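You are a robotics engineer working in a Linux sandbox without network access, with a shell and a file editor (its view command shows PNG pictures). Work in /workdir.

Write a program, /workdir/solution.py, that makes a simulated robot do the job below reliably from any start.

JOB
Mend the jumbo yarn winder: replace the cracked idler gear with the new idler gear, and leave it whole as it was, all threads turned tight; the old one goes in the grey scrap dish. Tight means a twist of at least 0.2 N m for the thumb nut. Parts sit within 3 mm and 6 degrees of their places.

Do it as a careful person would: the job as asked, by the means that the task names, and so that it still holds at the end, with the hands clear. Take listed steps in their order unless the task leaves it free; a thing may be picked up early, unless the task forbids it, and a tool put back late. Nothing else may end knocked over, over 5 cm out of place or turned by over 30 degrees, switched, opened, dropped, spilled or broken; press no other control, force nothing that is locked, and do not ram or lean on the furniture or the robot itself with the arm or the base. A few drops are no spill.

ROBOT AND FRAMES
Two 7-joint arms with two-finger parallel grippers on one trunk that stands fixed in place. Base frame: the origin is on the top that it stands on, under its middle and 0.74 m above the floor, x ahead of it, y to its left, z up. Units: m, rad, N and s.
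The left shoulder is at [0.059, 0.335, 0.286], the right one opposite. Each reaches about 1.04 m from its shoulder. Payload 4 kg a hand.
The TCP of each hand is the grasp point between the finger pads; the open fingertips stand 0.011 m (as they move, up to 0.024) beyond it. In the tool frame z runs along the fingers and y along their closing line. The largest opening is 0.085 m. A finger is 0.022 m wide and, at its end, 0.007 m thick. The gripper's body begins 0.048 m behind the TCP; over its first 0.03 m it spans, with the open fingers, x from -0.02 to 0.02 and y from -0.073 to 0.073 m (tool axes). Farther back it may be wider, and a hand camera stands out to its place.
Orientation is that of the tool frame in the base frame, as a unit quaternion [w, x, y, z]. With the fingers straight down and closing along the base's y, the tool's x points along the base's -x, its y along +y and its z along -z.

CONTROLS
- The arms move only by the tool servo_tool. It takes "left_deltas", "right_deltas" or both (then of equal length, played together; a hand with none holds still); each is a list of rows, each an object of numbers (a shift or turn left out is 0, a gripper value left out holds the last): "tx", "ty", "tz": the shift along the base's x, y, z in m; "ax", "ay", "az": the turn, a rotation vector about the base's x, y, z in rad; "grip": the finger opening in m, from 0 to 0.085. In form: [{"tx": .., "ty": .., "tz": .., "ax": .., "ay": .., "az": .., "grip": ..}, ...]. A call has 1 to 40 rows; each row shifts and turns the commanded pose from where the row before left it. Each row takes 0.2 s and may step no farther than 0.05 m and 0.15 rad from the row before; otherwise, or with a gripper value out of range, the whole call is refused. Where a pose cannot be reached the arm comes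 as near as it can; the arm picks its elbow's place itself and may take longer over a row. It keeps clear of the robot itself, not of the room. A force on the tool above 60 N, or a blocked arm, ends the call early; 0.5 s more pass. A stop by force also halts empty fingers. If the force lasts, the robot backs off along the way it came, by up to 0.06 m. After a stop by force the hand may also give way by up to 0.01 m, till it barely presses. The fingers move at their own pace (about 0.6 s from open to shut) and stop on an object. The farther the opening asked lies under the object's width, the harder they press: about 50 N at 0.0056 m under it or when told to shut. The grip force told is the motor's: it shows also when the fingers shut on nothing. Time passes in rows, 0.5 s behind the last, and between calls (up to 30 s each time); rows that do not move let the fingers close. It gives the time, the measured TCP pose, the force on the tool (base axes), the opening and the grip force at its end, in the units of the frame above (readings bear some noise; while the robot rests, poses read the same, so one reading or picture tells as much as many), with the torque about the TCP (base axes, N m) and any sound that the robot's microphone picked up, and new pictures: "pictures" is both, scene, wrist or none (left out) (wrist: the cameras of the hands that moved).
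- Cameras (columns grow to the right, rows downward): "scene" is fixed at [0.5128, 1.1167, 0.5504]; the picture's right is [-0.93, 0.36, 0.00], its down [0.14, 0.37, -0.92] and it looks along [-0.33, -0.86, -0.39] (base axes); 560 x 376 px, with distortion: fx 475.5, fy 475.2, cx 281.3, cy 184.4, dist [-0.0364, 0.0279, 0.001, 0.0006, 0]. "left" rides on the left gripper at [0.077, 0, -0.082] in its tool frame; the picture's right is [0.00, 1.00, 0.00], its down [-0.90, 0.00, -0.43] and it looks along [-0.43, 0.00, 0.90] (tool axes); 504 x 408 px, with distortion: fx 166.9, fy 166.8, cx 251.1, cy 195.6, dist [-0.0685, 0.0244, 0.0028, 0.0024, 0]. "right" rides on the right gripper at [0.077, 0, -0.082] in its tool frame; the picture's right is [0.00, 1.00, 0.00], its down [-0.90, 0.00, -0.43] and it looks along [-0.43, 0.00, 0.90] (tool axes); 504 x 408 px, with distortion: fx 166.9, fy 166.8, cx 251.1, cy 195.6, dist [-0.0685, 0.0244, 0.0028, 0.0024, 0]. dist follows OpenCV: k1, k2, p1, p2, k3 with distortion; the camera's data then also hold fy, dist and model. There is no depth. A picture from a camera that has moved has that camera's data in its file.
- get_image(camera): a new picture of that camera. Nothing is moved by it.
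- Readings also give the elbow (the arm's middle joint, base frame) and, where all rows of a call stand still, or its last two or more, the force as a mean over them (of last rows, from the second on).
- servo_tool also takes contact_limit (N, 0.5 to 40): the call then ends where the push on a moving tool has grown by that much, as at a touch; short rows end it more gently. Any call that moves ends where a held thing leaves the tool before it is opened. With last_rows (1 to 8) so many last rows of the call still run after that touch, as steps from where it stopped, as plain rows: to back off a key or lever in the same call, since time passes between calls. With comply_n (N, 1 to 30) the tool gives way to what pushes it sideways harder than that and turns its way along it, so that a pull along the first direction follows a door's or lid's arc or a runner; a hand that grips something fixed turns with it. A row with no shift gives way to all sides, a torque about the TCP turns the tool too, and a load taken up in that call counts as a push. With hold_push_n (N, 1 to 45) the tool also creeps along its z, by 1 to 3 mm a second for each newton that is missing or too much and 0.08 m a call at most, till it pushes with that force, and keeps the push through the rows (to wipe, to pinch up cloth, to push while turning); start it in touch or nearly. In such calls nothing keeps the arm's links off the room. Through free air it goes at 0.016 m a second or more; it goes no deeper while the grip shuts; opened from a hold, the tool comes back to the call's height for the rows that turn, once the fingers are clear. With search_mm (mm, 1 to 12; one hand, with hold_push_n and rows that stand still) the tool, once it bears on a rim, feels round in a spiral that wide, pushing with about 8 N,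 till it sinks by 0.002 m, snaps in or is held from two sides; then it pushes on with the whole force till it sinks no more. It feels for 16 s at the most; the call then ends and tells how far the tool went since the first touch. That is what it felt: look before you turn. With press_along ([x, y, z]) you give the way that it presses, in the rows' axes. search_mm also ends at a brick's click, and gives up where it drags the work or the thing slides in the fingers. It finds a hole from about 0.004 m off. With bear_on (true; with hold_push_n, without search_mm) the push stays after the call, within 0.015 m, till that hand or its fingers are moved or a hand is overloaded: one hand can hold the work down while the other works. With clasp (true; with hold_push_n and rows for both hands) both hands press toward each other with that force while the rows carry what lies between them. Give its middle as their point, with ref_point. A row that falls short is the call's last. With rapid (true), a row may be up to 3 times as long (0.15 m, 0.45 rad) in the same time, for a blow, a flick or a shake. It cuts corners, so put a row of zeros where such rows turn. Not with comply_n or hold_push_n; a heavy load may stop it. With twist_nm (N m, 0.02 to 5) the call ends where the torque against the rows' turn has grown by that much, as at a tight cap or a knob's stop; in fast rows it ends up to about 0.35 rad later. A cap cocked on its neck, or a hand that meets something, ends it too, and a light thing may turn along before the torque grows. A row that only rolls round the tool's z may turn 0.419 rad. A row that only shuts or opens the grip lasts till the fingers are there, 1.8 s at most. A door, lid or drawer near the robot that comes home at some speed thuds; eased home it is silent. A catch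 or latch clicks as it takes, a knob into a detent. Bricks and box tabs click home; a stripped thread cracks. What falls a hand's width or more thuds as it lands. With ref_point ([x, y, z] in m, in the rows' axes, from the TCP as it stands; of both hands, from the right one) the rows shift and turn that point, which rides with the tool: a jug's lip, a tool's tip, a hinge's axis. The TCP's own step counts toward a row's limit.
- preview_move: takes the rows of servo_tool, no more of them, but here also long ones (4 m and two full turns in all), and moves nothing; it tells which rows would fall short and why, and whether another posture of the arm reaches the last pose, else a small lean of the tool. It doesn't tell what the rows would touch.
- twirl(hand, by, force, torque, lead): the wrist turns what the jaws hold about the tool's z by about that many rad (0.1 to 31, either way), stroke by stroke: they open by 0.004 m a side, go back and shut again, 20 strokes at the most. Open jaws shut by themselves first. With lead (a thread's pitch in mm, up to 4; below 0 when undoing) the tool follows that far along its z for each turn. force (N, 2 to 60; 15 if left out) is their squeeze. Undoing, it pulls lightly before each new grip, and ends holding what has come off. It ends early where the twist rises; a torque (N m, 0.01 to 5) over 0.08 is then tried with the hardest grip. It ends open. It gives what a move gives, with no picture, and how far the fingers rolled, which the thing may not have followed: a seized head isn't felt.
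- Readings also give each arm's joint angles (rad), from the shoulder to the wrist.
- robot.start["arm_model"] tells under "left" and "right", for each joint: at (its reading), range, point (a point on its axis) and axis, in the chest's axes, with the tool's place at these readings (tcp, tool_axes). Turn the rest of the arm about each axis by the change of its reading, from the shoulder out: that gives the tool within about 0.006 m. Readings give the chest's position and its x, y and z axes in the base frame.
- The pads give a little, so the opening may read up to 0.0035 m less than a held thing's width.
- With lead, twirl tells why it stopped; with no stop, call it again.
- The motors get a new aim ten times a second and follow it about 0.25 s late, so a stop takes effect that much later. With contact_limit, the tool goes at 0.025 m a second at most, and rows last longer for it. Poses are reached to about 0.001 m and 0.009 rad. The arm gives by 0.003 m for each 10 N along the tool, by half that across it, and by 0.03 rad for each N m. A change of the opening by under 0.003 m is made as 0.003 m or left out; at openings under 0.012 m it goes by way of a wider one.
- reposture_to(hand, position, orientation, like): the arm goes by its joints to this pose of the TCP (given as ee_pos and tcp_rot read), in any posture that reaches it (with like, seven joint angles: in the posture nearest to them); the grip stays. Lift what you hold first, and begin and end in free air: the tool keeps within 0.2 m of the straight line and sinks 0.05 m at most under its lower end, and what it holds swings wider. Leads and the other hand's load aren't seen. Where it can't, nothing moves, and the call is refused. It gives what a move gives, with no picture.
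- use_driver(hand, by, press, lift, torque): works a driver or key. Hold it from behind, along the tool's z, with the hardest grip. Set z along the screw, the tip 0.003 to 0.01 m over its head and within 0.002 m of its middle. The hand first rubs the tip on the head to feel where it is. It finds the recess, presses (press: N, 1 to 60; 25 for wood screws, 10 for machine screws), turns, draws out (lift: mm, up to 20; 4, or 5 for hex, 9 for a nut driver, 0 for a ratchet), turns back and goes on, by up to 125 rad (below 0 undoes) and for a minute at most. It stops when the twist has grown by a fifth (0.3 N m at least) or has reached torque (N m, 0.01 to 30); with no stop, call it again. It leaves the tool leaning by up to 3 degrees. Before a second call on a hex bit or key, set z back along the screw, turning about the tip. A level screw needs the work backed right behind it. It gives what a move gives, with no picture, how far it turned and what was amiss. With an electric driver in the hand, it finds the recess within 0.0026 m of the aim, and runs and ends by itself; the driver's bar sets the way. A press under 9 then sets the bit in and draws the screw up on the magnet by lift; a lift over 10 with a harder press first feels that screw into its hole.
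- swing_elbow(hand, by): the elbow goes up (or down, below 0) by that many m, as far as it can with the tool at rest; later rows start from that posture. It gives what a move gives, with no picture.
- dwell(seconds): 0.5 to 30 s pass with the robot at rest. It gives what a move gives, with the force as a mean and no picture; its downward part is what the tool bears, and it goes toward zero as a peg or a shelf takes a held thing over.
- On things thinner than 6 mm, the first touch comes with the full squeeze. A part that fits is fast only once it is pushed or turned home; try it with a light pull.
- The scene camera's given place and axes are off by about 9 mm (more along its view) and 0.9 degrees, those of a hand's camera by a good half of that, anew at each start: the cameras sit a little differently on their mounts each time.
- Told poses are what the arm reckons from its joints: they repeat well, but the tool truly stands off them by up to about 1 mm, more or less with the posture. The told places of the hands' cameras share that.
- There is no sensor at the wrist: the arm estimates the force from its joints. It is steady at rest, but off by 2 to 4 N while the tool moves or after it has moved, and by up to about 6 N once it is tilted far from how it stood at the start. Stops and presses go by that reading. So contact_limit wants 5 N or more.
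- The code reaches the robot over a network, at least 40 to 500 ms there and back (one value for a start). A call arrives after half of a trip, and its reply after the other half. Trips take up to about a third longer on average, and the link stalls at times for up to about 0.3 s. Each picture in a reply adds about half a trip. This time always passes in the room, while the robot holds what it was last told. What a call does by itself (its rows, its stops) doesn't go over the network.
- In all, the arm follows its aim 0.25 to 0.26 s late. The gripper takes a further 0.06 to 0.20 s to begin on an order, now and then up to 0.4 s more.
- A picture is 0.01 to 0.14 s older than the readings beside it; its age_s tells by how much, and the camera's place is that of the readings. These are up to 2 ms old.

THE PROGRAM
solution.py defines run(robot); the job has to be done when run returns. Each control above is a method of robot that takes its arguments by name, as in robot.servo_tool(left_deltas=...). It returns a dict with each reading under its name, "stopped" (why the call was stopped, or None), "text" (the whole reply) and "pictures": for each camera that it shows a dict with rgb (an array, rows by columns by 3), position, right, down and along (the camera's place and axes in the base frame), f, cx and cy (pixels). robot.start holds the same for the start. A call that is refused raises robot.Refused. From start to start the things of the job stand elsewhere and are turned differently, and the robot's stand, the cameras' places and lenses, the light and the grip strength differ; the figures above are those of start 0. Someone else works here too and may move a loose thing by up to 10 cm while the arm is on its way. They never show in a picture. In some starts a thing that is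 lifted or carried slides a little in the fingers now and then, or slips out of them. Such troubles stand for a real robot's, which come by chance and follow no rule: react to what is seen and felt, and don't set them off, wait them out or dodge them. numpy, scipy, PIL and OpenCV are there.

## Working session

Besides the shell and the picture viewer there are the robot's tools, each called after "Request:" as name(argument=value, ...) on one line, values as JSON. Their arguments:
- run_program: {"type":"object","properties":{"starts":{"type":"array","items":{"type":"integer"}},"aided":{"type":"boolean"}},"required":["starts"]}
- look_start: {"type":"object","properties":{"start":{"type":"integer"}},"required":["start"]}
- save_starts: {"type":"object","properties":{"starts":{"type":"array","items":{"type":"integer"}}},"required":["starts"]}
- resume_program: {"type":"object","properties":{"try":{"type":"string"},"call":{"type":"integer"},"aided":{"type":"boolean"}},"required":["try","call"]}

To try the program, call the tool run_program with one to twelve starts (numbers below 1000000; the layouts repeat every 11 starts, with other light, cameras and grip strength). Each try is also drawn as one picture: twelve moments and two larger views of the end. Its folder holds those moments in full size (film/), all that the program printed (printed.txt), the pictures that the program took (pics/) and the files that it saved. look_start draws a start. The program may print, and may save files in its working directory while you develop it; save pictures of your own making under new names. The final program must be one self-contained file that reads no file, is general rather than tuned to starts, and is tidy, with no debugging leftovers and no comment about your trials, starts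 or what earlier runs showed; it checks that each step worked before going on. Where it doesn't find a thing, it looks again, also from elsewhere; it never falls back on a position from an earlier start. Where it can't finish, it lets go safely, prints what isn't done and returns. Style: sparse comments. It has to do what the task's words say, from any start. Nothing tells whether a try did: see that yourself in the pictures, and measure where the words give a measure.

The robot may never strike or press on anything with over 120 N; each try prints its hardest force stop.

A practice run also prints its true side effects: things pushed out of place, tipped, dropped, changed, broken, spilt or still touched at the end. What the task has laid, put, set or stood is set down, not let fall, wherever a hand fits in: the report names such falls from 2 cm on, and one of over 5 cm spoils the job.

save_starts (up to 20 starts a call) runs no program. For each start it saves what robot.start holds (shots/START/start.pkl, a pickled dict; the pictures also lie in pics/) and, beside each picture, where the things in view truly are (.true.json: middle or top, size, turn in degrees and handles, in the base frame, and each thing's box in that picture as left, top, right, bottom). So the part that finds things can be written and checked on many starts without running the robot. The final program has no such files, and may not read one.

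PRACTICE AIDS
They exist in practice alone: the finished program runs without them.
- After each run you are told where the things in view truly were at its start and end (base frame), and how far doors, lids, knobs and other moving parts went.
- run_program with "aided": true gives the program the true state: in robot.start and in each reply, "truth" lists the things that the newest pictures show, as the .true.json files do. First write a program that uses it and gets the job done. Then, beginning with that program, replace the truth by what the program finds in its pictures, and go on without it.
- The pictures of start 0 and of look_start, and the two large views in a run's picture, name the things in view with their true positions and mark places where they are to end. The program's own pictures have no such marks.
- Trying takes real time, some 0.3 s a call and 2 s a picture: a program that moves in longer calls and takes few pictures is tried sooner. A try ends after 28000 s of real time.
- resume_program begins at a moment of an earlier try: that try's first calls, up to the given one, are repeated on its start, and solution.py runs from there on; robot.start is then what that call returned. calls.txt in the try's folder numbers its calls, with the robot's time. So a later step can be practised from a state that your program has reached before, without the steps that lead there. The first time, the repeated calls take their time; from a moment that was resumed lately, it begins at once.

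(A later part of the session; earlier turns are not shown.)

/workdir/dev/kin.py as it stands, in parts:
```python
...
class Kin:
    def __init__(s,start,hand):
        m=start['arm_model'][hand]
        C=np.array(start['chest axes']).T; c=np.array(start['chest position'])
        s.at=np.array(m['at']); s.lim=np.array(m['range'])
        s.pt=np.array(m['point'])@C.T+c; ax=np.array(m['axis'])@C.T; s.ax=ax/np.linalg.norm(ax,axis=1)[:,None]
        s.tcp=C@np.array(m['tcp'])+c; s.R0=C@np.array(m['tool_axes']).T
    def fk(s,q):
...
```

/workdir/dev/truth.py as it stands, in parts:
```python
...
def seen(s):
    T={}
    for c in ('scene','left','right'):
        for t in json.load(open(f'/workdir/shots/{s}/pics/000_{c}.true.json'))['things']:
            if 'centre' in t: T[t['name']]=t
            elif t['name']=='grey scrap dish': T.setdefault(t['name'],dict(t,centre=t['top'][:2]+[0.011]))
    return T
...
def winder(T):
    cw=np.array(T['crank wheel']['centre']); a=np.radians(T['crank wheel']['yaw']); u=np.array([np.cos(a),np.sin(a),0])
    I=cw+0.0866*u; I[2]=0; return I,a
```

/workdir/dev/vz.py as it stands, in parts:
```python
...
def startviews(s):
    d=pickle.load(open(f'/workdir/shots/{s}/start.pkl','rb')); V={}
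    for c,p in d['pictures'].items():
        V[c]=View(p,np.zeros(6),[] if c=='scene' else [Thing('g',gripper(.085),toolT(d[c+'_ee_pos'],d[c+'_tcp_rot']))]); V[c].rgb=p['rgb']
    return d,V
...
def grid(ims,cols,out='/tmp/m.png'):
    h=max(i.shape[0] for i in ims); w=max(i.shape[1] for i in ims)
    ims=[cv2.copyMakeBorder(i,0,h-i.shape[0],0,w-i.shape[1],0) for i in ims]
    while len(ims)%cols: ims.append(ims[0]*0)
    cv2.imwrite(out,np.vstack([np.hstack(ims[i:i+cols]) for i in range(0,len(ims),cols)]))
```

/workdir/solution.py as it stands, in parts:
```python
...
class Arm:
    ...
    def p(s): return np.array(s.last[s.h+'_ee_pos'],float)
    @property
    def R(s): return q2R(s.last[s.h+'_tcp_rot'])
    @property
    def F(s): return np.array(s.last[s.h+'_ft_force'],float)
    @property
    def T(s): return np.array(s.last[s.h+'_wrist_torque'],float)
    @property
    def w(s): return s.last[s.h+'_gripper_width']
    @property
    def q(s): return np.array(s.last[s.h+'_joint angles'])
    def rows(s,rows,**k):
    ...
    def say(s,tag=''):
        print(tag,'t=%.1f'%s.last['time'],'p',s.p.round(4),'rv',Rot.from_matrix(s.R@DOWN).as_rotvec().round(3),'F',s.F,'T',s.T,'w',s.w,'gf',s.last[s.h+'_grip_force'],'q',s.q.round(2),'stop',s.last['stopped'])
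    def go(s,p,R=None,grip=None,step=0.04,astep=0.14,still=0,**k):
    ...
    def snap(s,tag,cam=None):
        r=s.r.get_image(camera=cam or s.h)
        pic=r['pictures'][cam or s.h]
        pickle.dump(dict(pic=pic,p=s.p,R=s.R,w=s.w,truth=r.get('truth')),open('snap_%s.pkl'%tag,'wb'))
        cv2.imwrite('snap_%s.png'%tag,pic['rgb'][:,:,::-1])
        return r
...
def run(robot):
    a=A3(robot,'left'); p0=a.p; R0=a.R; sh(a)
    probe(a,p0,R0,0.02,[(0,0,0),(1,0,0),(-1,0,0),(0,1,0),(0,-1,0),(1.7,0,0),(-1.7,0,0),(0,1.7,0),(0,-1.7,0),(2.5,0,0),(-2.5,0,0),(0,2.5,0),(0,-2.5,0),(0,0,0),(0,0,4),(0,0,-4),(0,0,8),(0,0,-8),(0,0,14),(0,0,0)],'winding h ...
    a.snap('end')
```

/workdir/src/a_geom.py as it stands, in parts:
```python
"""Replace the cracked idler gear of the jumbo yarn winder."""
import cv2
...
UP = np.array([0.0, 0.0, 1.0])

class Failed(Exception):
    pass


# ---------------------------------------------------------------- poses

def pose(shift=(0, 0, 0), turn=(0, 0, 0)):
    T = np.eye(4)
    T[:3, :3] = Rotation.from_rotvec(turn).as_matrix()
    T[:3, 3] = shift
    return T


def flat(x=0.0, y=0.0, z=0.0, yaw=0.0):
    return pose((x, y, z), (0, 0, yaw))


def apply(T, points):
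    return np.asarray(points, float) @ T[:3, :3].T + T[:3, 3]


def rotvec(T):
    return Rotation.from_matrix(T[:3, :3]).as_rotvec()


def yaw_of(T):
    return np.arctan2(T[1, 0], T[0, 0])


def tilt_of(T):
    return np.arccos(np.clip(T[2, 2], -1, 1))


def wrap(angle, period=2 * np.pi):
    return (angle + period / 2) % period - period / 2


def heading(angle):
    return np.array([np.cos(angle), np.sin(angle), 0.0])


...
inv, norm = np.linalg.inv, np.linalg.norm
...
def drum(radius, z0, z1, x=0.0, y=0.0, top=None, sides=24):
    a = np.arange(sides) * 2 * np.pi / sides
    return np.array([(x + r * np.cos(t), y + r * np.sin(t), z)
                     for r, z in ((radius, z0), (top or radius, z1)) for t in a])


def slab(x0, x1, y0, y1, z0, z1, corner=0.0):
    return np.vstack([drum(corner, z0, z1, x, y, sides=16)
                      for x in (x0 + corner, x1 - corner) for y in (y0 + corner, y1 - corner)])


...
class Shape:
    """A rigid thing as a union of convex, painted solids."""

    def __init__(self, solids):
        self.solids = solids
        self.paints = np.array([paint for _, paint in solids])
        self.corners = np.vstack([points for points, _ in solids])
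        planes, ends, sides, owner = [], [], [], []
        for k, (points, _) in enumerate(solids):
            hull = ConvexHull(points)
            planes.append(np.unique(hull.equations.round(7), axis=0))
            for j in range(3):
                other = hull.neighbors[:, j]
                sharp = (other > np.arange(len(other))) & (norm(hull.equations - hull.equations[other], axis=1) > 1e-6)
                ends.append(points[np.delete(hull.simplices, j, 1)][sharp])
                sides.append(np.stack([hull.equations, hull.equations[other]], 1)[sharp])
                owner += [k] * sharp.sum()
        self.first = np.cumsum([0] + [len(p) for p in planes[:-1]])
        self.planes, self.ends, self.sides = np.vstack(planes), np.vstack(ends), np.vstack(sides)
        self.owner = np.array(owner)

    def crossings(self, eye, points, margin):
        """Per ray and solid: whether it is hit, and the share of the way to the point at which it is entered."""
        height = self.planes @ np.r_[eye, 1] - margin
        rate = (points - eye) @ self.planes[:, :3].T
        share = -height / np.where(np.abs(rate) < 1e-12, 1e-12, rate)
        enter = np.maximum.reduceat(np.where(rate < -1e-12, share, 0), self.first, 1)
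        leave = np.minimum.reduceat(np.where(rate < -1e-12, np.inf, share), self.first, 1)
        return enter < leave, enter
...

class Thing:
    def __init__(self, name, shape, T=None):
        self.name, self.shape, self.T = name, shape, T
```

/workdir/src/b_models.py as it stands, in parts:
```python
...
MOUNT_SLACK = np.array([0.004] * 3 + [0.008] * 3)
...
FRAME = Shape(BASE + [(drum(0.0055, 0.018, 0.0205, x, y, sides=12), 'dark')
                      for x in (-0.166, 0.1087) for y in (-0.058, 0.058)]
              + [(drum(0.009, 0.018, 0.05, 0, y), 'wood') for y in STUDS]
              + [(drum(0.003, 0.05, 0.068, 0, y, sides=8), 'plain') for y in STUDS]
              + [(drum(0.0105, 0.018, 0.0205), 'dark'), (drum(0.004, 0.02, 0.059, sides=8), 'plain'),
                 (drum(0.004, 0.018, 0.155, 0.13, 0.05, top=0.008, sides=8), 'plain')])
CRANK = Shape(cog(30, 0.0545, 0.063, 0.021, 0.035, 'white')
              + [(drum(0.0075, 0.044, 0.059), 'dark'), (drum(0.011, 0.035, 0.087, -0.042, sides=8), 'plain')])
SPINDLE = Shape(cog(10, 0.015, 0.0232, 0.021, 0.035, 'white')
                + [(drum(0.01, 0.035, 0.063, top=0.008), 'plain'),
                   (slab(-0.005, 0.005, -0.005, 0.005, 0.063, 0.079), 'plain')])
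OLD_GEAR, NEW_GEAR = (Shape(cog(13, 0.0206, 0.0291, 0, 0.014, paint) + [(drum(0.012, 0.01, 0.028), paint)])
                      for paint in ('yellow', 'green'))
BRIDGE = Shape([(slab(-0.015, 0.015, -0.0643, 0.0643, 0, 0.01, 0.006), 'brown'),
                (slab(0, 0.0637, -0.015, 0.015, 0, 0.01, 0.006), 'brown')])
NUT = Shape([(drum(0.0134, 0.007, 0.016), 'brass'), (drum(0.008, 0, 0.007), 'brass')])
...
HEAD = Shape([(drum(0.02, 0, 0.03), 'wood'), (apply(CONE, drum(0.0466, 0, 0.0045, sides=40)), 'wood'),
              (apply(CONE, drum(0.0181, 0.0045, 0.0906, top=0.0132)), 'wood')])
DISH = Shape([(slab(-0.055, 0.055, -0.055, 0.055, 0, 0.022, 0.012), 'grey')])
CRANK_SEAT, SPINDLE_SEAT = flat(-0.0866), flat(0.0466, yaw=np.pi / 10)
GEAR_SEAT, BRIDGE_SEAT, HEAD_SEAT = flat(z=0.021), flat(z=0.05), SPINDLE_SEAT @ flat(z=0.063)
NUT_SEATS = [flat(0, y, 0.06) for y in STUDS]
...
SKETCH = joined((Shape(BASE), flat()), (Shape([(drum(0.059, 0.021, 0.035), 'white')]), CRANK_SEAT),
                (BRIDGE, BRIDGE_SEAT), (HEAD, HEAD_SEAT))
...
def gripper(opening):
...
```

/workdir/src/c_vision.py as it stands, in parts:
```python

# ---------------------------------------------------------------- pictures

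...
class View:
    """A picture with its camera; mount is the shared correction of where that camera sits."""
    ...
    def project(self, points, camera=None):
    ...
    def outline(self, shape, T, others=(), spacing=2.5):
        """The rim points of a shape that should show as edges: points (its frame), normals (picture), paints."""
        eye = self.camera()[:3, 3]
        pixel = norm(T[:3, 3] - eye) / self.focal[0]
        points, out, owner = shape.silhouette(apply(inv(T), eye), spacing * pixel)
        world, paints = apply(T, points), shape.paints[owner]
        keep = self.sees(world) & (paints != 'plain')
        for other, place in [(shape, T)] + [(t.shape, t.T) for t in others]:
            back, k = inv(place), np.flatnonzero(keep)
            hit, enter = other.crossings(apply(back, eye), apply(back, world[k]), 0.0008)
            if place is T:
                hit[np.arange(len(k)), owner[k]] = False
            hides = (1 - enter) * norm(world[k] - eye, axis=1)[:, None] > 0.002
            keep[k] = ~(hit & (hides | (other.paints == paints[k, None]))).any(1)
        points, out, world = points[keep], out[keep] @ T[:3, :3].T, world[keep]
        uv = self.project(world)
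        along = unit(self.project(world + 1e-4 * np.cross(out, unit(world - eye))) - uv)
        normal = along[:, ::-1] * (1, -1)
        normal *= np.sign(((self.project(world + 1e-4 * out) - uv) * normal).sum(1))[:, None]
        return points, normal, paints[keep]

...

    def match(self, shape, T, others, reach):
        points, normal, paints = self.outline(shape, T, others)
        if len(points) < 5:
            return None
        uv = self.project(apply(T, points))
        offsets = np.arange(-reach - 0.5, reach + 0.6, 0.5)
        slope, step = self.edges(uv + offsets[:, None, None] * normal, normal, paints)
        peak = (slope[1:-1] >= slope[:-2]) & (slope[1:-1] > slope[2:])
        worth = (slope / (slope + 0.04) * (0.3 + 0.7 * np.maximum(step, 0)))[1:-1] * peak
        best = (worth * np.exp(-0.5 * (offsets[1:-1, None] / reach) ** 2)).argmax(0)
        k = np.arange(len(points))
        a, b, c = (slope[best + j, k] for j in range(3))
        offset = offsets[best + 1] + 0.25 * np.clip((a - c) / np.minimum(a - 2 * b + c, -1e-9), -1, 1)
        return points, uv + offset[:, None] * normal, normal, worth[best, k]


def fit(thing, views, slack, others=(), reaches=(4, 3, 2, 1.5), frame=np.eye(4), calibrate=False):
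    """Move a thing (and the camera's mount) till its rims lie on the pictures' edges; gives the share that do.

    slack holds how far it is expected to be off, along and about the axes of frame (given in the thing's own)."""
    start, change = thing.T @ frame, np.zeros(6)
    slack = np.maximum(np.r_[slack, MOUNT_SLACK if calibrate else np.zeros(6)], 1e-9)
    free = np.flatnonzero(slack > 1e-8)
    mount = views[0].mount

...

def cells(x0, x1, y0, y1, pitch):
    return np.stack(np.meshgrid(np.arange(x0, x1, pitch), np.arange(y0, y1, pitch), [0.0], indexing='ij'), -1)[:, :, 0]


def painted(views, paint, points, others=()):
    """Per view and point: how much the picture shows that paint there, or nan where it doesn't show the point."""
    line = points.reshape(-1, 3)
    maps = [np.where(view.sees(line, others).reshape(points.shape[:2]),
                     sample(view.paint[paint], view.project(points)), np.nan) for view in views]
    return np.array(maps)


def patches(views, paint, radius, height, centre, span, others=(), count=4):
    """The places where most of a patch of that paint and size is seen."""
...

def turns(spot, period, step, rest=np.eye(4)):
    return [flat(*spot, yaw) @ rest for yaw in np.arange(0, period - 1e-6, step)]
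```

```bash
cd /workdir; python3 - <<'E'
s=open('src/c_vision.py').read()
a=s.index('def fit(thing'); b=s.index('def cells(')
s=s[:a]+'''def fit(things, views, slack, others=(), reaches=(4, 3, 2, 1.5), frame=None, calibrate=False):
    """Move things as one (and the camera's mount) till their rims lie on edges; gives the share of rim that does.

    slack is how far they are expected to be off, along and about the axes of frame."""
    frame = things[0].T if frame is None else frame
    local = [inv(frame) @ thing.T for thing in things]
    slack = np.r_[slack, MOUNT_SLACK * calibrate]
    free, x, share = np.flatnonzero(slack), np.zeros(12), 0.0
    mount = views[0].mount

    def misses(x):
        T = frame @ pose(x[:3], x[3:6])
        return np.concatenate([((view.project(apply(T @ own, points), view.camera(x[6:])) - edge) * normal).sum(1)
                               for view, own, points, edge, normal, _ in found])

    for reach in reaches:
        found = [(view, own, *match) for view in views for thing, own in zip(things, local)
                 if (match := view.match(thing, [t for t in (*things, *others) if t is not thing], reach))]
        if not found:
            return 0.0
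        worth = np.concatenate([match[-1] for match in found])
        slopes = np.stack([(misses(x + 1e-5 * np.eye(12)[k]) - misses(x)) / 1e-5 for k in free], 1)
        for scale in (1.0, 0.6, 0.4, 0.3):
            miss = misses(x)
            weight = worth / (1 + (miss / (scale * reach)) ** 2) ** 2
            prior = (x + np.r_[np.zeros(6), mount])[free] / slack[free] ** 2
            x[free] -= np.linalg.solve(slopes.T * weight @ slopes + np.diag(slack[free] ** -2),
                                       slopes.T @ (weight * miss) + prior)
        share = np.mean(np.minimum(worth / 0.3, 1) * (np.abs(misses(x)) < 1))
        for thing, own in zip(things, local):
            thing.T = frame @ pose(x[:3], x[3:6]) @ own
        mount += x[6:]
        x[6:] = 0
    return share


'''+s[b:]
s=s.replace('''    def match(self, shape, T, others, reach):
        points, normal, paints = self.outline(shape, T, others)
        if len(points) < 5:
            return None
        uv = self.project(apply(T, points))''','''    def match(self, thing, others, reach):
        points, normal, paints = self.outline(thing.shape, thing.T, others)
        if len(points) < 5:
            return None
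        uv = self.project(apply(thing.T, points))''')
s=s.replace('''            if place is T:
                hit[np.arange(len(k)), owner[k]] = False
            hides = (1 - enter) * norm(world[k] - eye, axis=1)[:, None] > 0.002
            keep[k] = ~(hit & (hides | (other.paints == paints[k, None]))).any(1)''','''            hides = (1 - enter) * norm(world[k] - eye, axis=1)[:, None] > 0.002
            if place is T:
                hides |= shape.paints == paints[k, None]
                hides[np.arange(len(k)), owner[k]] = False
            keep[k] = ~(hit & hides).any(1)''')
open('src/c_vision.py','w').write(s)

s=open('src/a_geom.py').read()
s=s.replace('''        self.owner = np.array(owner)
''','''        self.owner = np.array(owner)

    def cloud(self):
        """Points spread over the solids, close enough to test them against a map of heights."""
        middles = np.array([points.mean(0) for points, _ in self.solids])[self.owner]
        rims = np.linspace(self.ends[:, 0], self.ends[:, 1], 8)
        points = np.vstack([*rims, *((rims + middles) / 2)])
        return points[np.unique((points / 0.006).round(), axis=0, return_index=True)[1]]
''')
a=s.index('class Thing:')
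s=s[:a]+'''class Thing:
    def __init__(self, name, shape, T=None):
        self.name, self.shape, self.T = name, shape, T
        self.paint = shape.paints[0]
        self.radius = norm(shape.corners[:, :2], axis=1).max()
        self.height = shape.corners[:, 2].max()


class Part(Thing):
    """A thing to be handled.

    It looks the same after 1 / folds of a turn. The TCP takes it at grasp (in its own frame), the jaws closing along
    its y on width. It is free of the winder once it is rise above its seat."""

    def __init__(self, name, shape, seat, folds, grasp, width, rise):
        super().__init__(name, shape)
        self.seat, self.folds, self.grasp, self.width, self.rise = seat, folds, grasp, width, rise
        self.cloud = shape.cloud()
        self.seated = False
'''
s=s.replace('''class Failed(Exception):
    pass
''','''class Failed(Exception):
    pass


class Dropped(Exception):
    pass
''')
open('src/a_geom.py','w').write(s)

s=open('src/b_models.py').read()
s+='''

def hand_cloud(opening):
    camera = slab(0.055, 0.108, -0.022, 0.022, -0.12, -0.068)
    return Shape(gripper(opening).solids + [(camera, 'dark'), (drum(0.06, -0.3, -0.13, sides=12), 'white')]).cloud()
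'''
open('src/b_models.py','w').write(s)
E
cat > src/d_arm.py <<'E'


# ---------------------------------------------------------------- the arm

FINGERS_DOWN = pose(turn=(np.pi, 0, 0))
WRIST = np.array([0, 0, -0.3095])
NEAREST, FARTHEST = 0.245, 0.715
OPEN = 0.085


def upright(x, y, z, yaw):
    """The tool pointing down, with its camera toward yaw."""
    return flat(x, y, z, yaw) @ FINGERS_DOWN


def raised(T, height):
    return pose(height * UP) @ T


def turned(T, turn, point):
    return pose(point, turn) @ pose(-np.asarray(point)) @ T


def tool_yaw(T):
    return np.arctan2(T[0, 1], -T[1, 1])


class Arm:
    def __init__(self, robot, hand):
        self.robot, self.hand = robot, hand
        start, model = robot.start, robot.start['arm_model'][hand]
        self.shoulder = np.array(model['point'][1]) @ start['chest axes'] + start['chest position']
        self.roll_sign = -np.sign(np.dot(model['axis'][6], model['tool_axes'][2]))
        self.mount = np.zeros(6)
        self.read(start)
        self.first_view = View(start['pictures'][hand], self.mount, [Thing('hand', gripper(self.opening), self.T)])
        self.camera_to_tool = inv(self.first_view.told) @ self.T

    def read(self, reply, aim=None):
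        """Take in a reply. The commanded pose isn't told, so it is tracked from the rows and the readings."""
        turn = Rotation.from_quat(np.roll(reply[self.hand + '_tcp_rot'], -1)).as_rotvec()
        self.T = pose(reply[self.hand + '_ee_pos'], turn)
        self.opening = reply[self.hand + '_gripper_width']
        self.last_joint = reply[self.hand + '_joint angles'][6]
        self.stopped = reply.get('stopped')
        if aim is None or self.stopped or norm(self.T[:3, 3] - aim[:3, 3]) > 0.0015:
            self.aim, self.trust = self.T, 0.5
        else:
            off = inv(aim) @ self.T
            self.aim = aim @ pose(self.trust * off[:3, 3], self.trust * rotvec(off))
            self.trust = max(0.25, self.trust / (1 + self.trust))

    def move(self, *targets, step=0.03, turn=0.14, grip=None, **options):
        """Go straight through the target poses; false if the move was stopped."""
        rows, aims, at = [], [], self.aim
        for target in targets:
            shift, spin = target[:3, 3] - at[:3, 3], rotvec(target @ inv(at))
            count = int(max(1, np.ceil(norm(shift) / step), np.ceil(norm(spin) / turn)))
            for k in range(1, count + 1):
                rows.append(dict(zip(('tx', 'ty', 'tz', 'ax', 'ay', 'az'), (np.r_[shift, spin] / count).tolist())))
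                aims.append(turned(pose(shift * k / count) @ at, spin * k / count, at[:3, 3] + shift * k / count))
            at = target
        if grip is not None:
            rows[0]['grip'] = float(grip)
        for k in range(0, len(rows), 40):
            self.read(self.robot.servo_tool(**{self.hand + '_deltas': rows[k:k + 40]}, **options), aims[k:k + 40][-1])
            if self.stopped:
                return False
        return True

    def grip(self, opening):
        self.read(self.robot.servo_tool(**{self.hand + '_deltas': [{'grip': float(opening)}]}), self.aim)

    def roll(self, angle, advance=0.0, **options):
        """Turn about the tool's z, anticlockwise from above, and rise by advance."""
        count = int(np.ceil(abs(angle) / 0.4))
        return self.move(*[self.aim @ flat(z=-advance * k / count, yaw=-angle * k / count)
                           for k in range(1, count + 1)], turn=0.41, **options)

    def twirl(self, **options):
        self.read(self.robot.twirl(hand=self.hand, **options))
        return self.stopped or ''

    def look(self):
        view = View(self.robot.get_image(camera=self.hand)['pictures'][self.hand], self.mount)
        view.tool = view.told @ self.camera_to_tool
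        view.blockers.append(Thing('hand', gripper(self.opening), view.tool))
        return view

    def bearing(self, point):
        return np.arctan2(point[1] - self.shoulder[1], point[0] - self.shoulder[0])

    def twist(self, T):
        """How far the wrist is rolled from the middle of its range at that pose."""
        return wrap(tool_yaw(T) - self.bearing(T[:3, 3]))

    def twist_now(self):
        about = 1.2 * self.roll_sign * self.last_joint
        return about + wrap(self.twist(self.aim) - about)

    def reaches(self, T):
        return NEAREST <= norm(apply(T, WRIST) - self.shoulder) <= FARTHEST

    def leaned(self, T, pivot):
        """T, leaned about pivot toward or away from the shoulder no more than it takes to be in reach."""
        axis = heading(self.bearing(pivot) + np.pi / 2)
        for angle in sorted(np.radians(np.arange(-45, 45, 0.5)), key=abs):
            if self.reaches(leaning := turned(T, angle * axis, pivot)):
                return leaning
        raise Failed('a place is out of reach')

    def route(self, goal):
        """Poses from here to goal that skirt the shoulder and keep the wrist within its range."""
        ends = self.aim, goal
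        first, last = (T[:3, 3] - self.shoulder for T in ends)
        twists = self.twist_now(), self.twist(goal)
        leans = [rotvec(inv(upright(0, 0, 0, tool_yaw(T))) @ T) for T in ends]
        keep_off = min(norm(first[:2]), norm(last[:2]), 0.3)
        bearings = self.bearing(self.aim[:3, 3]), self.bearing(goal[:3, 3])
        sweep = abs(twists[1] - twists[0] + bearings[1] - bearings[0]) + norm(leans[1] - leans[0])
        poses = []
        for share in np.linspace(0, 1, int(max(norm((last - first)[:2]) / 0.02, sweep / 0.12)) + 2):
            point = first + share * (last - first)
            point[:2] *= max(1, keep_off / norm(point[:2]))
            point += self.shoulder
            yaw = self.bearing(point) + twists[0] + share * (twists[1] - twists[0])
            poses.append(upright(*point, yaw) @ pose(turn=leans[0] + share * (leans[1] - leans[0])))
        return poses


# ---------------------------------------------------------------- the table

class Bench:
    """Where the table is bare, and how high the things on it stand."""

    PITCH, CORNER, TALLEST = 0.005, np.array([-0.5, -1.1]), 0.28

    def __init__(self):
        self.grid = cells(self.CORNER[0], 1.2, self.CORNER[1], 1.1, self.PITCH)
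        self.top = np.zeros(self.grid.shape[:2], bool)
        self.clutter = np.zeros(self.grid.shape[:2], np.float32)

    def index(self, points):
        k = np.clip(((points[..., :2] - self.CORNER) / self.PITCH).round().astype(int), 0, np.array(self.top.shape) - 1)
        return k[..., 0], k[..., 1]

    def grown(self, cell_map, margin):
        size = 2 * round(margin / self.PITCH) + 1
        return cv2.dilate(np.float32(cell_map), cv2.getStructuringElement(cv2.MORPH_ELLIPSE, (size, size)))

    def heights(self, things):
        tops = np.zeros_like(self.clutter)
        solids = [apply(thing.T, points) for thing in things for points, _ in thing.shape.solids]
        for points in sorted(solids, key=lambda p: p[:, 2].max()):
            rim = cv2.convexHull(np.stack(self.index(points)[::-1], 1).astype(np.int32))
            cv2.fillConvexPoly(tops, rim, float(points[:, 2].max()))
        return tops

    def survey(self, views, things):
        """What is neither table nor one of the things is clutter, as high as no picture sees the table through it."""
        def table_behind(points):
            return (painted(views, 'table', points) > 0.5).sum(0)

        known = self.grown(self.heights(things) > 0, 0.015) > 0
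        bare = cv2.morphologyEx(np.uint8(table_behind(self.grid) >= 2), cv2.MORPH_OPEN, np.ones((3, 3)))
        labels = cv2.connectedComponents(np.uint8(bare | known))[1]
        joined_up = labels == labels[self.index(things[0].T[:3, 3])]
        rim = cv2.convexHull(np.argwhere(joined_up & (bare > 0))[:, ::-1].astype(np.int32))
        self.top = cv2.fillConvexPoly(np.zeros_like(bare), rim, 1) > 0
        strange = cv2.morphologyEx(np.uint8(self.top & ~joined_up), cv2.MORPH_OPEN, np.ones((5, 5))) > 0
        self.clutter[:] = 0.01 * strange
        for z in np.arange(0.02, self.TALLEST, 0.02):
            solid = table_behind(self.grid + z * UP) == 0
            self.clutter[strange & solid] = z + 0.02

    def terrain(self, things, margin):
        return self.grown(np.maximum(self.heights(things), self.clutter), margin)

    def clearance(self, terrain, points):
        return (points[:, 2] - terrain[self.index(points)]).min()

    def room(self, blocked):
        return cv2.distanceTransform(np.uint8(~blocked), cv2.DIST_L2, 5) * self.PITCH
E
cat > src/e_job.py <<'E'


# ---------------------------------------------------------------- the job

HIGH = 0.31
HOVER = 0.06
STROKE, THREAD_PITCH = 5.0, 0.001
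ON_TABLE = (0.01, 0.01, 0.0005, 0, 0, 0.2)


class Job:
    def __init__(self, robot):
        self.robot = robot
        self.arms = [Arm(robot, hand) for hand in ('left', 'right')]
        self.arm, self.bench = None, Bench()
        self.frame, self.crank, self.spindle = Thing('frame', FRAME), Thing('crank', CRANK), Thing('spindle', SPINDLE)
        self.dish = Thing('scrap dish', DISH)
        self.head = Part('winding head', HEAD, HEAD_SEAT, 1, (0.0155, 0, 0.087), 0.0325, 0.016)
        self.nuts = [Part('thumb nut', NUT, seat, 16, (0, 0, 0.0275), 0.027, 0.008) for seat in NUT_SEATS]
        self.bridge = Part('gear bridge', BRIDGE, BRIDGE_SEAT, 1, (0.031, 0, 0.0255), 0.03, 0.029)
        self.old, self.new = (Part(name, shape, GEAR_SEAT, 13, (0, 0, 0.041), 0.0236, 0.038)
                              for name, shape in (('cracked gear', OLD_GEAR), ('new gear', NEW_GEAR)))
        self.parts = [self.head, *self.nuts, self.bridge, self.old, self.new]
        self.held, self.hold = None, None

    def things(self, *but):
        return [thing for thing in (self.frame, self.crank, self.spindle, self.dish, *self.parts)
                if thing.T is not None and thing not in but]

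    # ---- moving

    def move(self, *targets, **options):
        arrived = self.arm.move(*targets, **options)
        if self.held:
            self.held.T = self.arm.T @ self.hold
            if self.arm.opening < self.held.width - 0.005:
                part, self.held = self.held, None
                raise Dropped(part)
        return arrived

    def travel(self, goal, grip=None):
        """Go to goal over whatever stands in the way."""
        arm = self.arm
        body = hand_cloud(max(arm.opening, grip or 0))
        if self.held:
            body = np.vstack([body, apply(self.hold, self.held.cloud)])
        terrain = self.bench.terrain(self.things(self.held), 0.015)
        route = arm.route(goal)
        levels = np.array([T[2, 3] for T in route])
        needed = levels + [(0.012 if self.held else 0.025) - self.bench.clearance(terrain, apply(T, body)) for T in route]
        for k, T in enumerate(route):
            wrist = apply(T, WRIST) - arm.shoulder
            needed[k] = max(needed[k], levels[k] - wrist[2] + np.sqrt(max(NEAREST ** 2 - norm(wrist[:2]) ** 2, 0)))
        needed[[0, -1]] = np.maximum(needed, levels)[[0, -1]]
        if not self.held:
            needed = np.maximum(needed, levels)
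        apart = np.abs(np.subtract.outer(*[np.arange(len(route))] * 2))
        lifts = (needed - 0.02 * np.maximum(apart - 1, 0)).max(1) - levels
        path = [raised(T, lift) for T, lift in zip(route, lifts)]
        if not self.move(path[0], *path, path[-1], goal, step=0.04, grip=grip):
            raise Failed('the arm was stopped on its way')

    def ease(self, goal, step=0.004, limit=8):
        """A guarded move; gives by how much it ended short of goal."""
        self.move(goal, step=step, contact_limit=limit)
        return norm(self.arm.T[:3, 3] - goal[:3, 3])

    def let_go(self):
        part, self.held = self.held, None
        self.arm.grip(part.width + 0.012)
        self.move(raised(self.arm.aim, 0.02), step=0.005)

    # ---- finding things

    def look_down(self, point, height, twist=None):
        """A picture with the camera above point."""
        yaw = self.arm.bearing(point) + (np.clip(self.arm.twist_now(), -2.4, 2.4) if twist is None else twist)
        spot = np.r_[point[:2], height] - 0.04 * heading(yaw)
        self.travel(self.arm.leaned(upright(*spot, yaw), spot), None if self.held else OPEN)
        return self.arm.look()

    def find_winder(self):
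        views = [View(self.robot.start['pictures']['scene'], np.zeros(6))] + [arm.first_view for arm in self.arms]
        best = 0.0, None
        for bearing in (None, 0.0, 0.8, 1.5):
            if bearing is not None:
                for arm in self.arms:
                    outward = bearing * np.sign(arm.shoulder[1])
                    arm.move(*arm.route(upright(*(arm.shoulder + 0.35 * heading(outward))[:2], 0.42, outward)))
                views = [arm.look() for arm in self.arms]
            for spot in patches(views, 'white', 0.055, 0.035, (0.3, 0), 0.9, count=12):
                guesses = turns(spot, 1, np.pi / 18, inv(CRANK_SEAT))
                best = max(best, search(SKETCH, views, guesses, span=0.024, gap=4), key=lambda found: found[0])
            if best[0] > 0.35:
                break
        if best[0] < 0.2:
            raise Failed('the winder was not found')
        return best[1]

    def place_winder(self, T):
        for thing, seat in ((self.frame, flat()), (self.crank, CRANK_SEAT), (self.spindle, SPINDLE_SEAT)):
            thing.T = T @ seat
        for part in self.parts[:-1]:
            part.T, part.seated = T @ part.seat, True

    def calibrate(self, views, reaches):
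        """Fit the winder's place and the hand camera's mount together."""
        rigid = [self.frame, self.crank] + [part for part in (self.bridge, *self.nuts) if part.seated]
        riders = [self.spindle] + [part for part in self.parts if part.seated and part not in rigid]
        before = self.frame.T
        share = fit(rigid, views, (0.01, 0.01, 0, 0, 0, 0.05), self.things(*rigid), reaches, calibrate=True)
        for thing in riders:
            thing.T = self.frame.T @ inv(before) @ thing.T
        return share

    def survey(self):
        guess = self.find_winder()
        self.arm, idle = sorted(self.arms, key=lambda arm: norm(guess[:3, 3] - arm.shoulder))
        outward = np.sign(idle.shoulder[1]) * np.pi / 3
        aside = (idle.shoulder + 0.3 * heading(outward))[:2]
        idle.move(*idle.route(upright(*aside, 0.45, outward + np.clip(idle.twist_now(), -2, 2))), step=0.045)
        self.bench.clutter[:] = Bench.TALLEST
        first = np.sign(self.arm.twist_now()) or 1
        self.views = [self.look_down(guess[:3, 3], HIGH, first * twist) for twist in (2.35, 0.8, -0.8, -2.35)]
        nearby = [guess @ flat(yaw=yaw) for yaw in np.radians(np.arange(-12, 13, 3))]
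        sketch = Thing('winder', SKETCH, search(SKETCH, self.views, nearby, span=0.024, gap=4)[1])
        if sketch.T is None:
            raise Failed('the winder was not found')
        fit([sketch], self.views, (0.01, 0.01, 0, 0, 0, 0.05), reaches=(10, 8, 6, 4, 3), calibrate=True)
        self.place_winder(sketch.T)
        self.spot(self.head, self.views, span=0)
        self.spindle.T = raised(self.head.T, -self.head.T[2, 3])
        self.phase(self.crank, 30, self.views)
        if self.calibrate(self.views, (3, 2, 2, 1.5)) < 0.4:
            raise Failed('the winder does not look as it should')
        for thing in (self.new, self.dish):
            self.spot(thing, self.views, span=0.6, centre=guess[:3, 3])
        self.bench.survey(self.views + [arm.first_view for arm in self.arms], self.things())
        for thing in (self.new, self.dish):
            if thing.T is None:
                self.hunt(thing, guess[:3, 3])

    def phase(self, wheel, teeth, views):
        """Measure how a wheel is turned on its pin."""
        guesses = [wheel.T @ flat(yaw=share * 2 * np.pi / teeth) for share in np.linspace(-0.5, 0.5, 9)[:-1]]
        best = search(wheel.shape, views, guesses, self.things(wheel), span=0.001, gap=1.5)[1]
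        if best is not None:
            wheel.T = wheel.T @ flat(yaw=yaw_of(inv(wheel.T) @ best))
            fit([wheel], views, (0.0003, 0.0003, 0, 0, 0, 0.1), self.things(wheel), (2, 1.5))

    def spot(self, thing, views, span, centre=None):
        """Find a thing standing within span of where it was last, in these pictures."""
        others = self.things(thing)
        centre = thing.T[:3, 3] if centre is None else centre
        level = centre[2] if getattr(thing, 'seated', False) else 0.0
        folds = getattr(thing, 'folds', 4)
        spots = [centre] if thing.T is not None else []
        if span:
            spots += list(patches(views, thing.paint, min(thing.radius, 0.05), min(thing.height, 0.03), centre, span, others))
        step = min(0.005 / thing.radius, 2 * np.pi / folds / 4) if thing.shape is not NUT else 7
        guesses = [T for spot in spots for T in turns((*spot[:2], level), folds, step)]
        score, T = search(thing.shape, views, guesses, others)
        if score < 0.25:
            return False
        trial = Thing(thing.name, thing.shape, T)
        if fit([trial], views, ON_TABLE, others) < 0.4:
            return False
        thing.T = trial.T
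        return True

    def hunt(self, thing, about):
        """Look for a thing from above, and from more places while it isn't found."""
        offsets = [np.zeros(3)] + [far * heading(way) for far in (0.12, 0.3) for way in np.arange(4) * np.pi / 2]
        for k, offset in enumerate(offsets):
            point = about + offset
            if point[0] > 0.1 and 0.15 < norm((point - self.arm.shoulder)[:2]) < 0.68:
                view = self.look_down(point, 0.2, (None, 1.5, -1.5)[k % 3])
                if self.spot(thing, [view], 0.3, point):
                    return
        raise Failed(f'the {thing.name} was not found')

    def confirm(self, thing):
        """Look whether a thing is where it should be; if it isn't, find it."""
        view, before = self.arm.look(), thing.T
        trial = Thing(thing.name, thing.shape, before)
        share = fit([trial], [view], ON_TABLE, self.things(thing), (6, 4, 3, 2, 1.5))
        if share > 0.5 and norm(trial.T[:3, 3] - before[:3, 3]) < 0.006:
            thing.T = trial.T
            return True
        if not self.spot(thing, [view], 0.15):
            self.hunt(thing, before[:3, 3])
        return False

    def sight(self):
        """Measure the held part in the fingers; gives the picture, or None if the part has slid."""
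        part, view = self.held, self.arm.look()
        part.T = view.tool @ self.hold
        spin = 0.1 if part.folds == 13 else 0.003
        trial = Thing(part.name, part.shape, part.T)
        share = fit([trial], [view], (0.003, 0.0007, 0.0004, 0.003, 0.01, spin), self.things(part), (3, 2, 1.5, 1.5),
                    view.tool @ flat(z=0.015))
        part.T, self.hold = trial.T, inv(view.tool) @ trial.T
        return view

    # ---- picking and placing

    def grasps(self, part):
        """The tool's poses in the part's frame, each side's from upright to ever more leaning."""
        for yaw in (np.pi, 0):
            yield [upright(*part.grasp, yaw) @ pose((0, 0, 0.024), (0, lean, 0)) @ flat(z=-0.024 - 0.011 * abs(lean))
                   for lean in sorted(np.radians(np.arange(-40, 41)), key=abs)]

    def plan_grasp(self, part, for_seat):
        """The best tool pose to take a part, and whether it can be put on its seat so."""
        arm, body = self.arm, hand_cloud(part.width + 0.014)
        terrain = self.bench.terrain(self.things(part), 0.005)
        seat, options = self.frame.T @ part.seat, []
        for k in range(1 if part.seated else part.folds):
            T = part.T @ flat(yaw=2 * np.pi * k / part.folds)
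            for side, leanings in enumerate(self.grasps(part)):
                usable = [G for G in leanings if arm.reaches(T @ G)]
                if part in self.nuts:
                    fitting = [G for G in usable[:1] if G is leanings[0]]
                else:
                    fitting = [G for G in usable if tilt_of(G @ FINGERS_DOWN) < 0.1 and arm.reaches(seat @ G)
                               and abs(arm.twist(seat @ G)) < 2.65]
                fits = bool(fitting) and for_seat
                for G in fitting[:1] if fits else usable[:1]:
                    twist = abs(arm.twist(T @ G))
                    points = apply(T @ G, body)
                    squeeze = 0 if part.seated else -min(0, self.bench.clearance(terrain, points[terrain[self.bench.index(points)] > 0] if (terrain[self.bench.index(points)] > 0).any() else points) - 0.005)
                    cost = (2 * (not fits) + 100 * squeeze + 3 * tilt_of(G @ FINGERS_DOWN) + 0.5 * side
                            + 0.1 * twist + 20 * max(0, twist - 2.65))
                    options.append((cost, T, G, fits))
        if not options:
            raise Failed(f'the {part.name} is out of reach')
        _, part.T, G, fits = min(options, key=lambda option: option[0])
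        return G, fits

    def pick(self, part, for_seat=False):
        """Take a part from where it stands; tells whether this grasp will do for putting it on its seat."""
        for _ in range(6):
            G, fits = self.plan_grasp(part, for_seat)
            self.travel(raised(part.T @ G, HOVER), part.width + 0.026 if part is self.head else part.width + 0.014)
            if not self.confirm(part):
                continue
            self.move(raised(part.T @ G, 0.04))
            if self.ease(part.T @ G) < 0.002:
                self.arm.grip(0)
                if abs(self.arm.opening - part.width) < 0.003:
                    self.held, self.hold = part, inv(G)
                    self.sight()
                    return fits
                self.arm.grip(part.width + 0.014)
            self.move(raised(self.arm.aim, HOVER), step=0.01)
        raise Failed(f'the {part.name} could not be gripped')

    def free_spot(self, part):
        """A bare place on the table for the held part: in easy reach, near its seat, with room for the hand."""
        arm, bench = self.arm, self.bench
        others = self.things(part)
        tops = np.maximum(bench.heights(others), bench.clutter)
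        loose = bench.heights([thing for thing in (self.dish, *self.parts)
                               if thing in others and not getattr(thing, 'seated', False)])
        radius = min(part.radius, 0.065)
        wide = 0.09 if part is self.head else 0.045
        lack = sum(np.maximum(0, need - bench.room(blocked)) for blocked, need in (
            (~bench.top, radius + 0.05), (tops > 0, radius + 0.025), (tops > 0.1, radius + 0.06), (loose > 0, radius + wide)))
        out = norm((bench.grid - arm.shoulder)[..., :2], axis=-1)
        cost = 20 * (lack + np.maximum(0, np.abs(out - 0.45) - 0.17)) + norm((bench.grid - self.frame.T[:3, 3]), axis=-1)
        cost[~bench.top | (tops > 0) | (bench.grid[..., 0] < 0.05)] = np.inf
        terrain, body = bench.terrain(others, 0.01), hand_cloud(part.width + 0.02)
        lean = inv(upright(0, 0, 0, tool_yaw(inv(self.hold)))) @ inv(self.hold)
        options = []
        for _ in range(12):
            k = np.unravel_index(cost.argmin(), cost.shape)
            spot, price = bench.grid[k], cost[k]
            cost[norm(bench.grid - spot, axis=-1) < 0.025] = np.inf
            for twist in np.linspace(-2.4, 2.4, 9):
                T = flat(*spot, arm.bearing(spot) + twist - tool_yaw(inv(self.hold)))
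                tool = T @ inv(self.hold)
                points = apply(tool, body)
                points = points[terrain[bench.index(points)] > 0]
                squeeze = max(0, 0.02 - bench.clearance(terrain, points)) if len(points) else 0
                if np.isfinite(price) and arm.reaches(tool):
                    options.append((price + 20 * squeeze + 0.01 * abs(twist - arm.twist_now()), T))
        if not options:
            raise Failed('there is no room on the table')
        return min(options, key=lambda option: option[0])[1]

    def set_down(self, goal):
        """Lower the held part till it bears, and open the hand."""
        part = self.held
        self.move(raised(goal, 0.012), step=0.015)
        self.ease(raised(goal, -0.008), 0.002, 6)
        if self.arm.T[2, 3] - goal[2, 3] > 0.003:
            self.ease(raised(goal, -0.008), 0.002, 8)
        self.let_go()
        part.T = flat(*part.T[:2, 3], 0, yaw_of(part.T))

    def park(self):
        part = self.held
        goal = self.free_spot(part) @ inv(self.hold)
        self.travel(raised(goal, 0.03))
        self.sight()
        self.set_down(goal)
        self.move(raised(goal, HOVER))
        self.confirm(part)

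    def fetch(self, part):
        """Take a part in a grasp that suits its seat, by way of a better place if need be."""
        for _ in range(3):
            fits = self.pick(part, for_seat=True)
            self.move(raised(self.arm.aim, 0.02), step=0.01)
            if fits:
                return
            self.park()
        raise Failed(f'no grasp of the {part.name} suits its seat')

    # ---- taking apart

    def lift_off(self, part):
        self.pick(part, for_seat=True)
        if self.ease(raised(self.arm.aim, part.rise + 0.005), 0.003, 20) > 0.003:
            raise Failed(f'the {part.name} does not come off')
        part.seated = False

    def over_stud(self, nut, height, twist):
        stud = apply(self.frame.T @ nut.seat, (0, 0, height))
        return self.arm.leaned(upright(*(stud + nut.grasp), self.arm.bearing(stud) + twist), stud + 0.011 * UP)

    def unscrew(self, nut):
        arm = self.arm
        self.travel(raised(self.over_stud(nut, 0, -STROKE / 2), 0.03), nut.width + 0.012)
        if self.ease(self.over_stud(nut, 0, -STROKE / 2)) > 0.003:
            raise Failed('the hand does not get round a thumb nut')
        advance, height = THREAD_PITCH * STROKE / (2 * np.pi), 0.0
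        for stroke in range(16):
            arm.grip(0)
            if abs(arm.opening - nut.width) > 0.003:
                raise Failed('a thumb nut is not in the fingers')
            arm.roll(STROKE, advance)
            height = min(height + advance, 0.006)
            if stroke >= 6:
                nut.T = raised(self.frame.T @ nut.seat, height)
                self.held, self.hold = nut, inv(arm.T) @ nut.T
                self.sight()
                low = arm.T
                if self.ease(raised(low, 0.008), 0.001, 8) < 0.002:
                    nut.seated = False
                    return
                self.move(low)
                self.held = None
            arm.grip(nut.width + 0.009)
            arm.roll(-STROKE)
            self.move(self.over_stud(nut, height, -STROKE / 2))
        raise Failed('a thumb nut does not come off')

    def scrap(self):
        """Lay the held gear in the dish."""
        arm, gear = self.arm, self.held
        for _ in range(4):
            centre = self.dish.T[:3, 3] + 0.003 * UP
            T = flat(*centre, arm.bearing(centre) + np.clip(arm.twist_now(), -1, 1) - tool_yaw(inv(self.hold)))
            goal = arm.leaned(T @ inv(self.hold), centre)
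            goal = raised(goal, centre[2] - apply(goal @ self.hold, gear.shape.corners)[:, 2].min())
            self.travel(raised(goal, 0.05))
            self.sight()
            if self.confirm(self.dish):
                break
        self.set_down(goal)
        self.move(raised(goal, HOVER))
        arm.look()

    # ---- putting together

    def aim_at_seat(self, seat):
        """The tool pose that brings the held part to a seat (winder's frame), from one picture of both."""
        view = self.sight()
        marks = [Thing(t.name, t.shape, t.T) for t in (self.frame, self.crank)]
        fit(marks, [view], (0.001, 0.001, 0.0005, 0.002, 0.002, 0.003), self.things(self.frame, self.crank), (3, 2, 1.5))
        return marks[0].T @ seat @ inv(self.hold)

    def insert(self, part, seat, tries):
        """Lower the held part onto its seat, trying again a little aside (mm) or turned (degrees) while it snags."""
        self.travel(raised(self.frame.T @ seat @ inv(self.hold), part.rise + 0.008))
        for x, y, yaw in tries:
            goal = self.aim_at_seat(seat @ flat(x / 1000, y / 1000, 0, np.radians(yaw)))
            self.move(raised(goal, part.rise + 0.005), step=0.002)
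            self.move(raised(goal, part.rise + 0.002), step=0.002)
            self.ease(raised(goal, -0.002), 0.0015, 7)
            if self.arm.T[2, 3] - goal[2, 3] < 0.002:
                self.let_go()
                part.T, part.seated = self.frame.T @ seat, True
                self.move(raised(goal, HOVER))
                self.confirm(part)
                return
            self.move(raised(goal, part.rise + 0.008), step=0.004)
        raise Failed(f'the {part.name} does not go onto its seat')

    def meshing_seat(self):
        """The idler's seat, turned so that its teeth pass between those of both neighbours."""
        crank, spindle = (yaw_of(inv(self.frame.T @ seat) @ wheel.T)
                          for wheel, seat in ((self.crank, CRANK_SEAT), (self.spindle, SPINDLE_SEAT)))
        return GEAR_SEAT @ flat(yaw=-np.angle(np.exp(30j * crank) + np.exp(10j * spindle)) / 13)

    def screw_on(self, nut):
        arm = self.arm
        nut_yaw = arm.bearing(apply(self.frame.T, nut.seat[:3, 3])) + STROKE / 2 - tool_yaw(inv(self.hold))
        seat = nut.seat @ flat(yaw=nut_yaw - yaw_of(self.frame.T))
        stud = apply(self.frame.T @ seat, (0, 0, 0.007))
        self.travel(raised(arm.leaned(self.frame.T @ raised(seat, 0.006) @ inv(self.hold), stud), 0.008))
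        advance = THREAD_PITCH * STROKE / (2 * np.pi)
        for x, y in [(0, 0), (0, 0), (1.2, 0), (-1.2, 0), (0, 1.2), (0, -1.2)]:
            goal = arm.leaned(self.aim_at_seat(seat @ flat(x / 1000, y / 1000, 0.006)), stud)
            self.move(raised(goal, 0.005), step=0.002)
            self.ease(raised(goal, -0.004), 0.001, 6)
            arm.roll(-STROKE, -advance)
            low = arm.T
            if self.ease(raised(low, 0.006), 0.001, 7) > 0.003:
                self.move(low)
                break
            arm.roll(STROKE, 0.002)
        else:
            raise Failed('a thumb nut does not catch its thread')
        self.held, nut.T, nut.seated = None, self.frame.T @ nut.seat, True
        for stroke in range(1, 7):
            arm.grip(nut.width + 0.009)
            arm.roll(STROKE)
            self.move(self.over_stud(nut, 0.006 - stroke * advance, STROKE / 2))
            arm.grip(nut.width - 0.002)
            arm.roll(-STROKE, -advance)
        arm.grip(nut.width + 0.009)
        arm.roll(STROKE * 0.75)
        self.move(self.over_stud(nut, 0.001, STROKE / 4))
        for torque in (0.3, 0.3, 0.22):
            if 'twist' in arm.twirl(by=10, lead=1000 * THREAD_PITCH, torque=torque):
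                break
        else:
            raise Failed('a thumb nut does not get tight')
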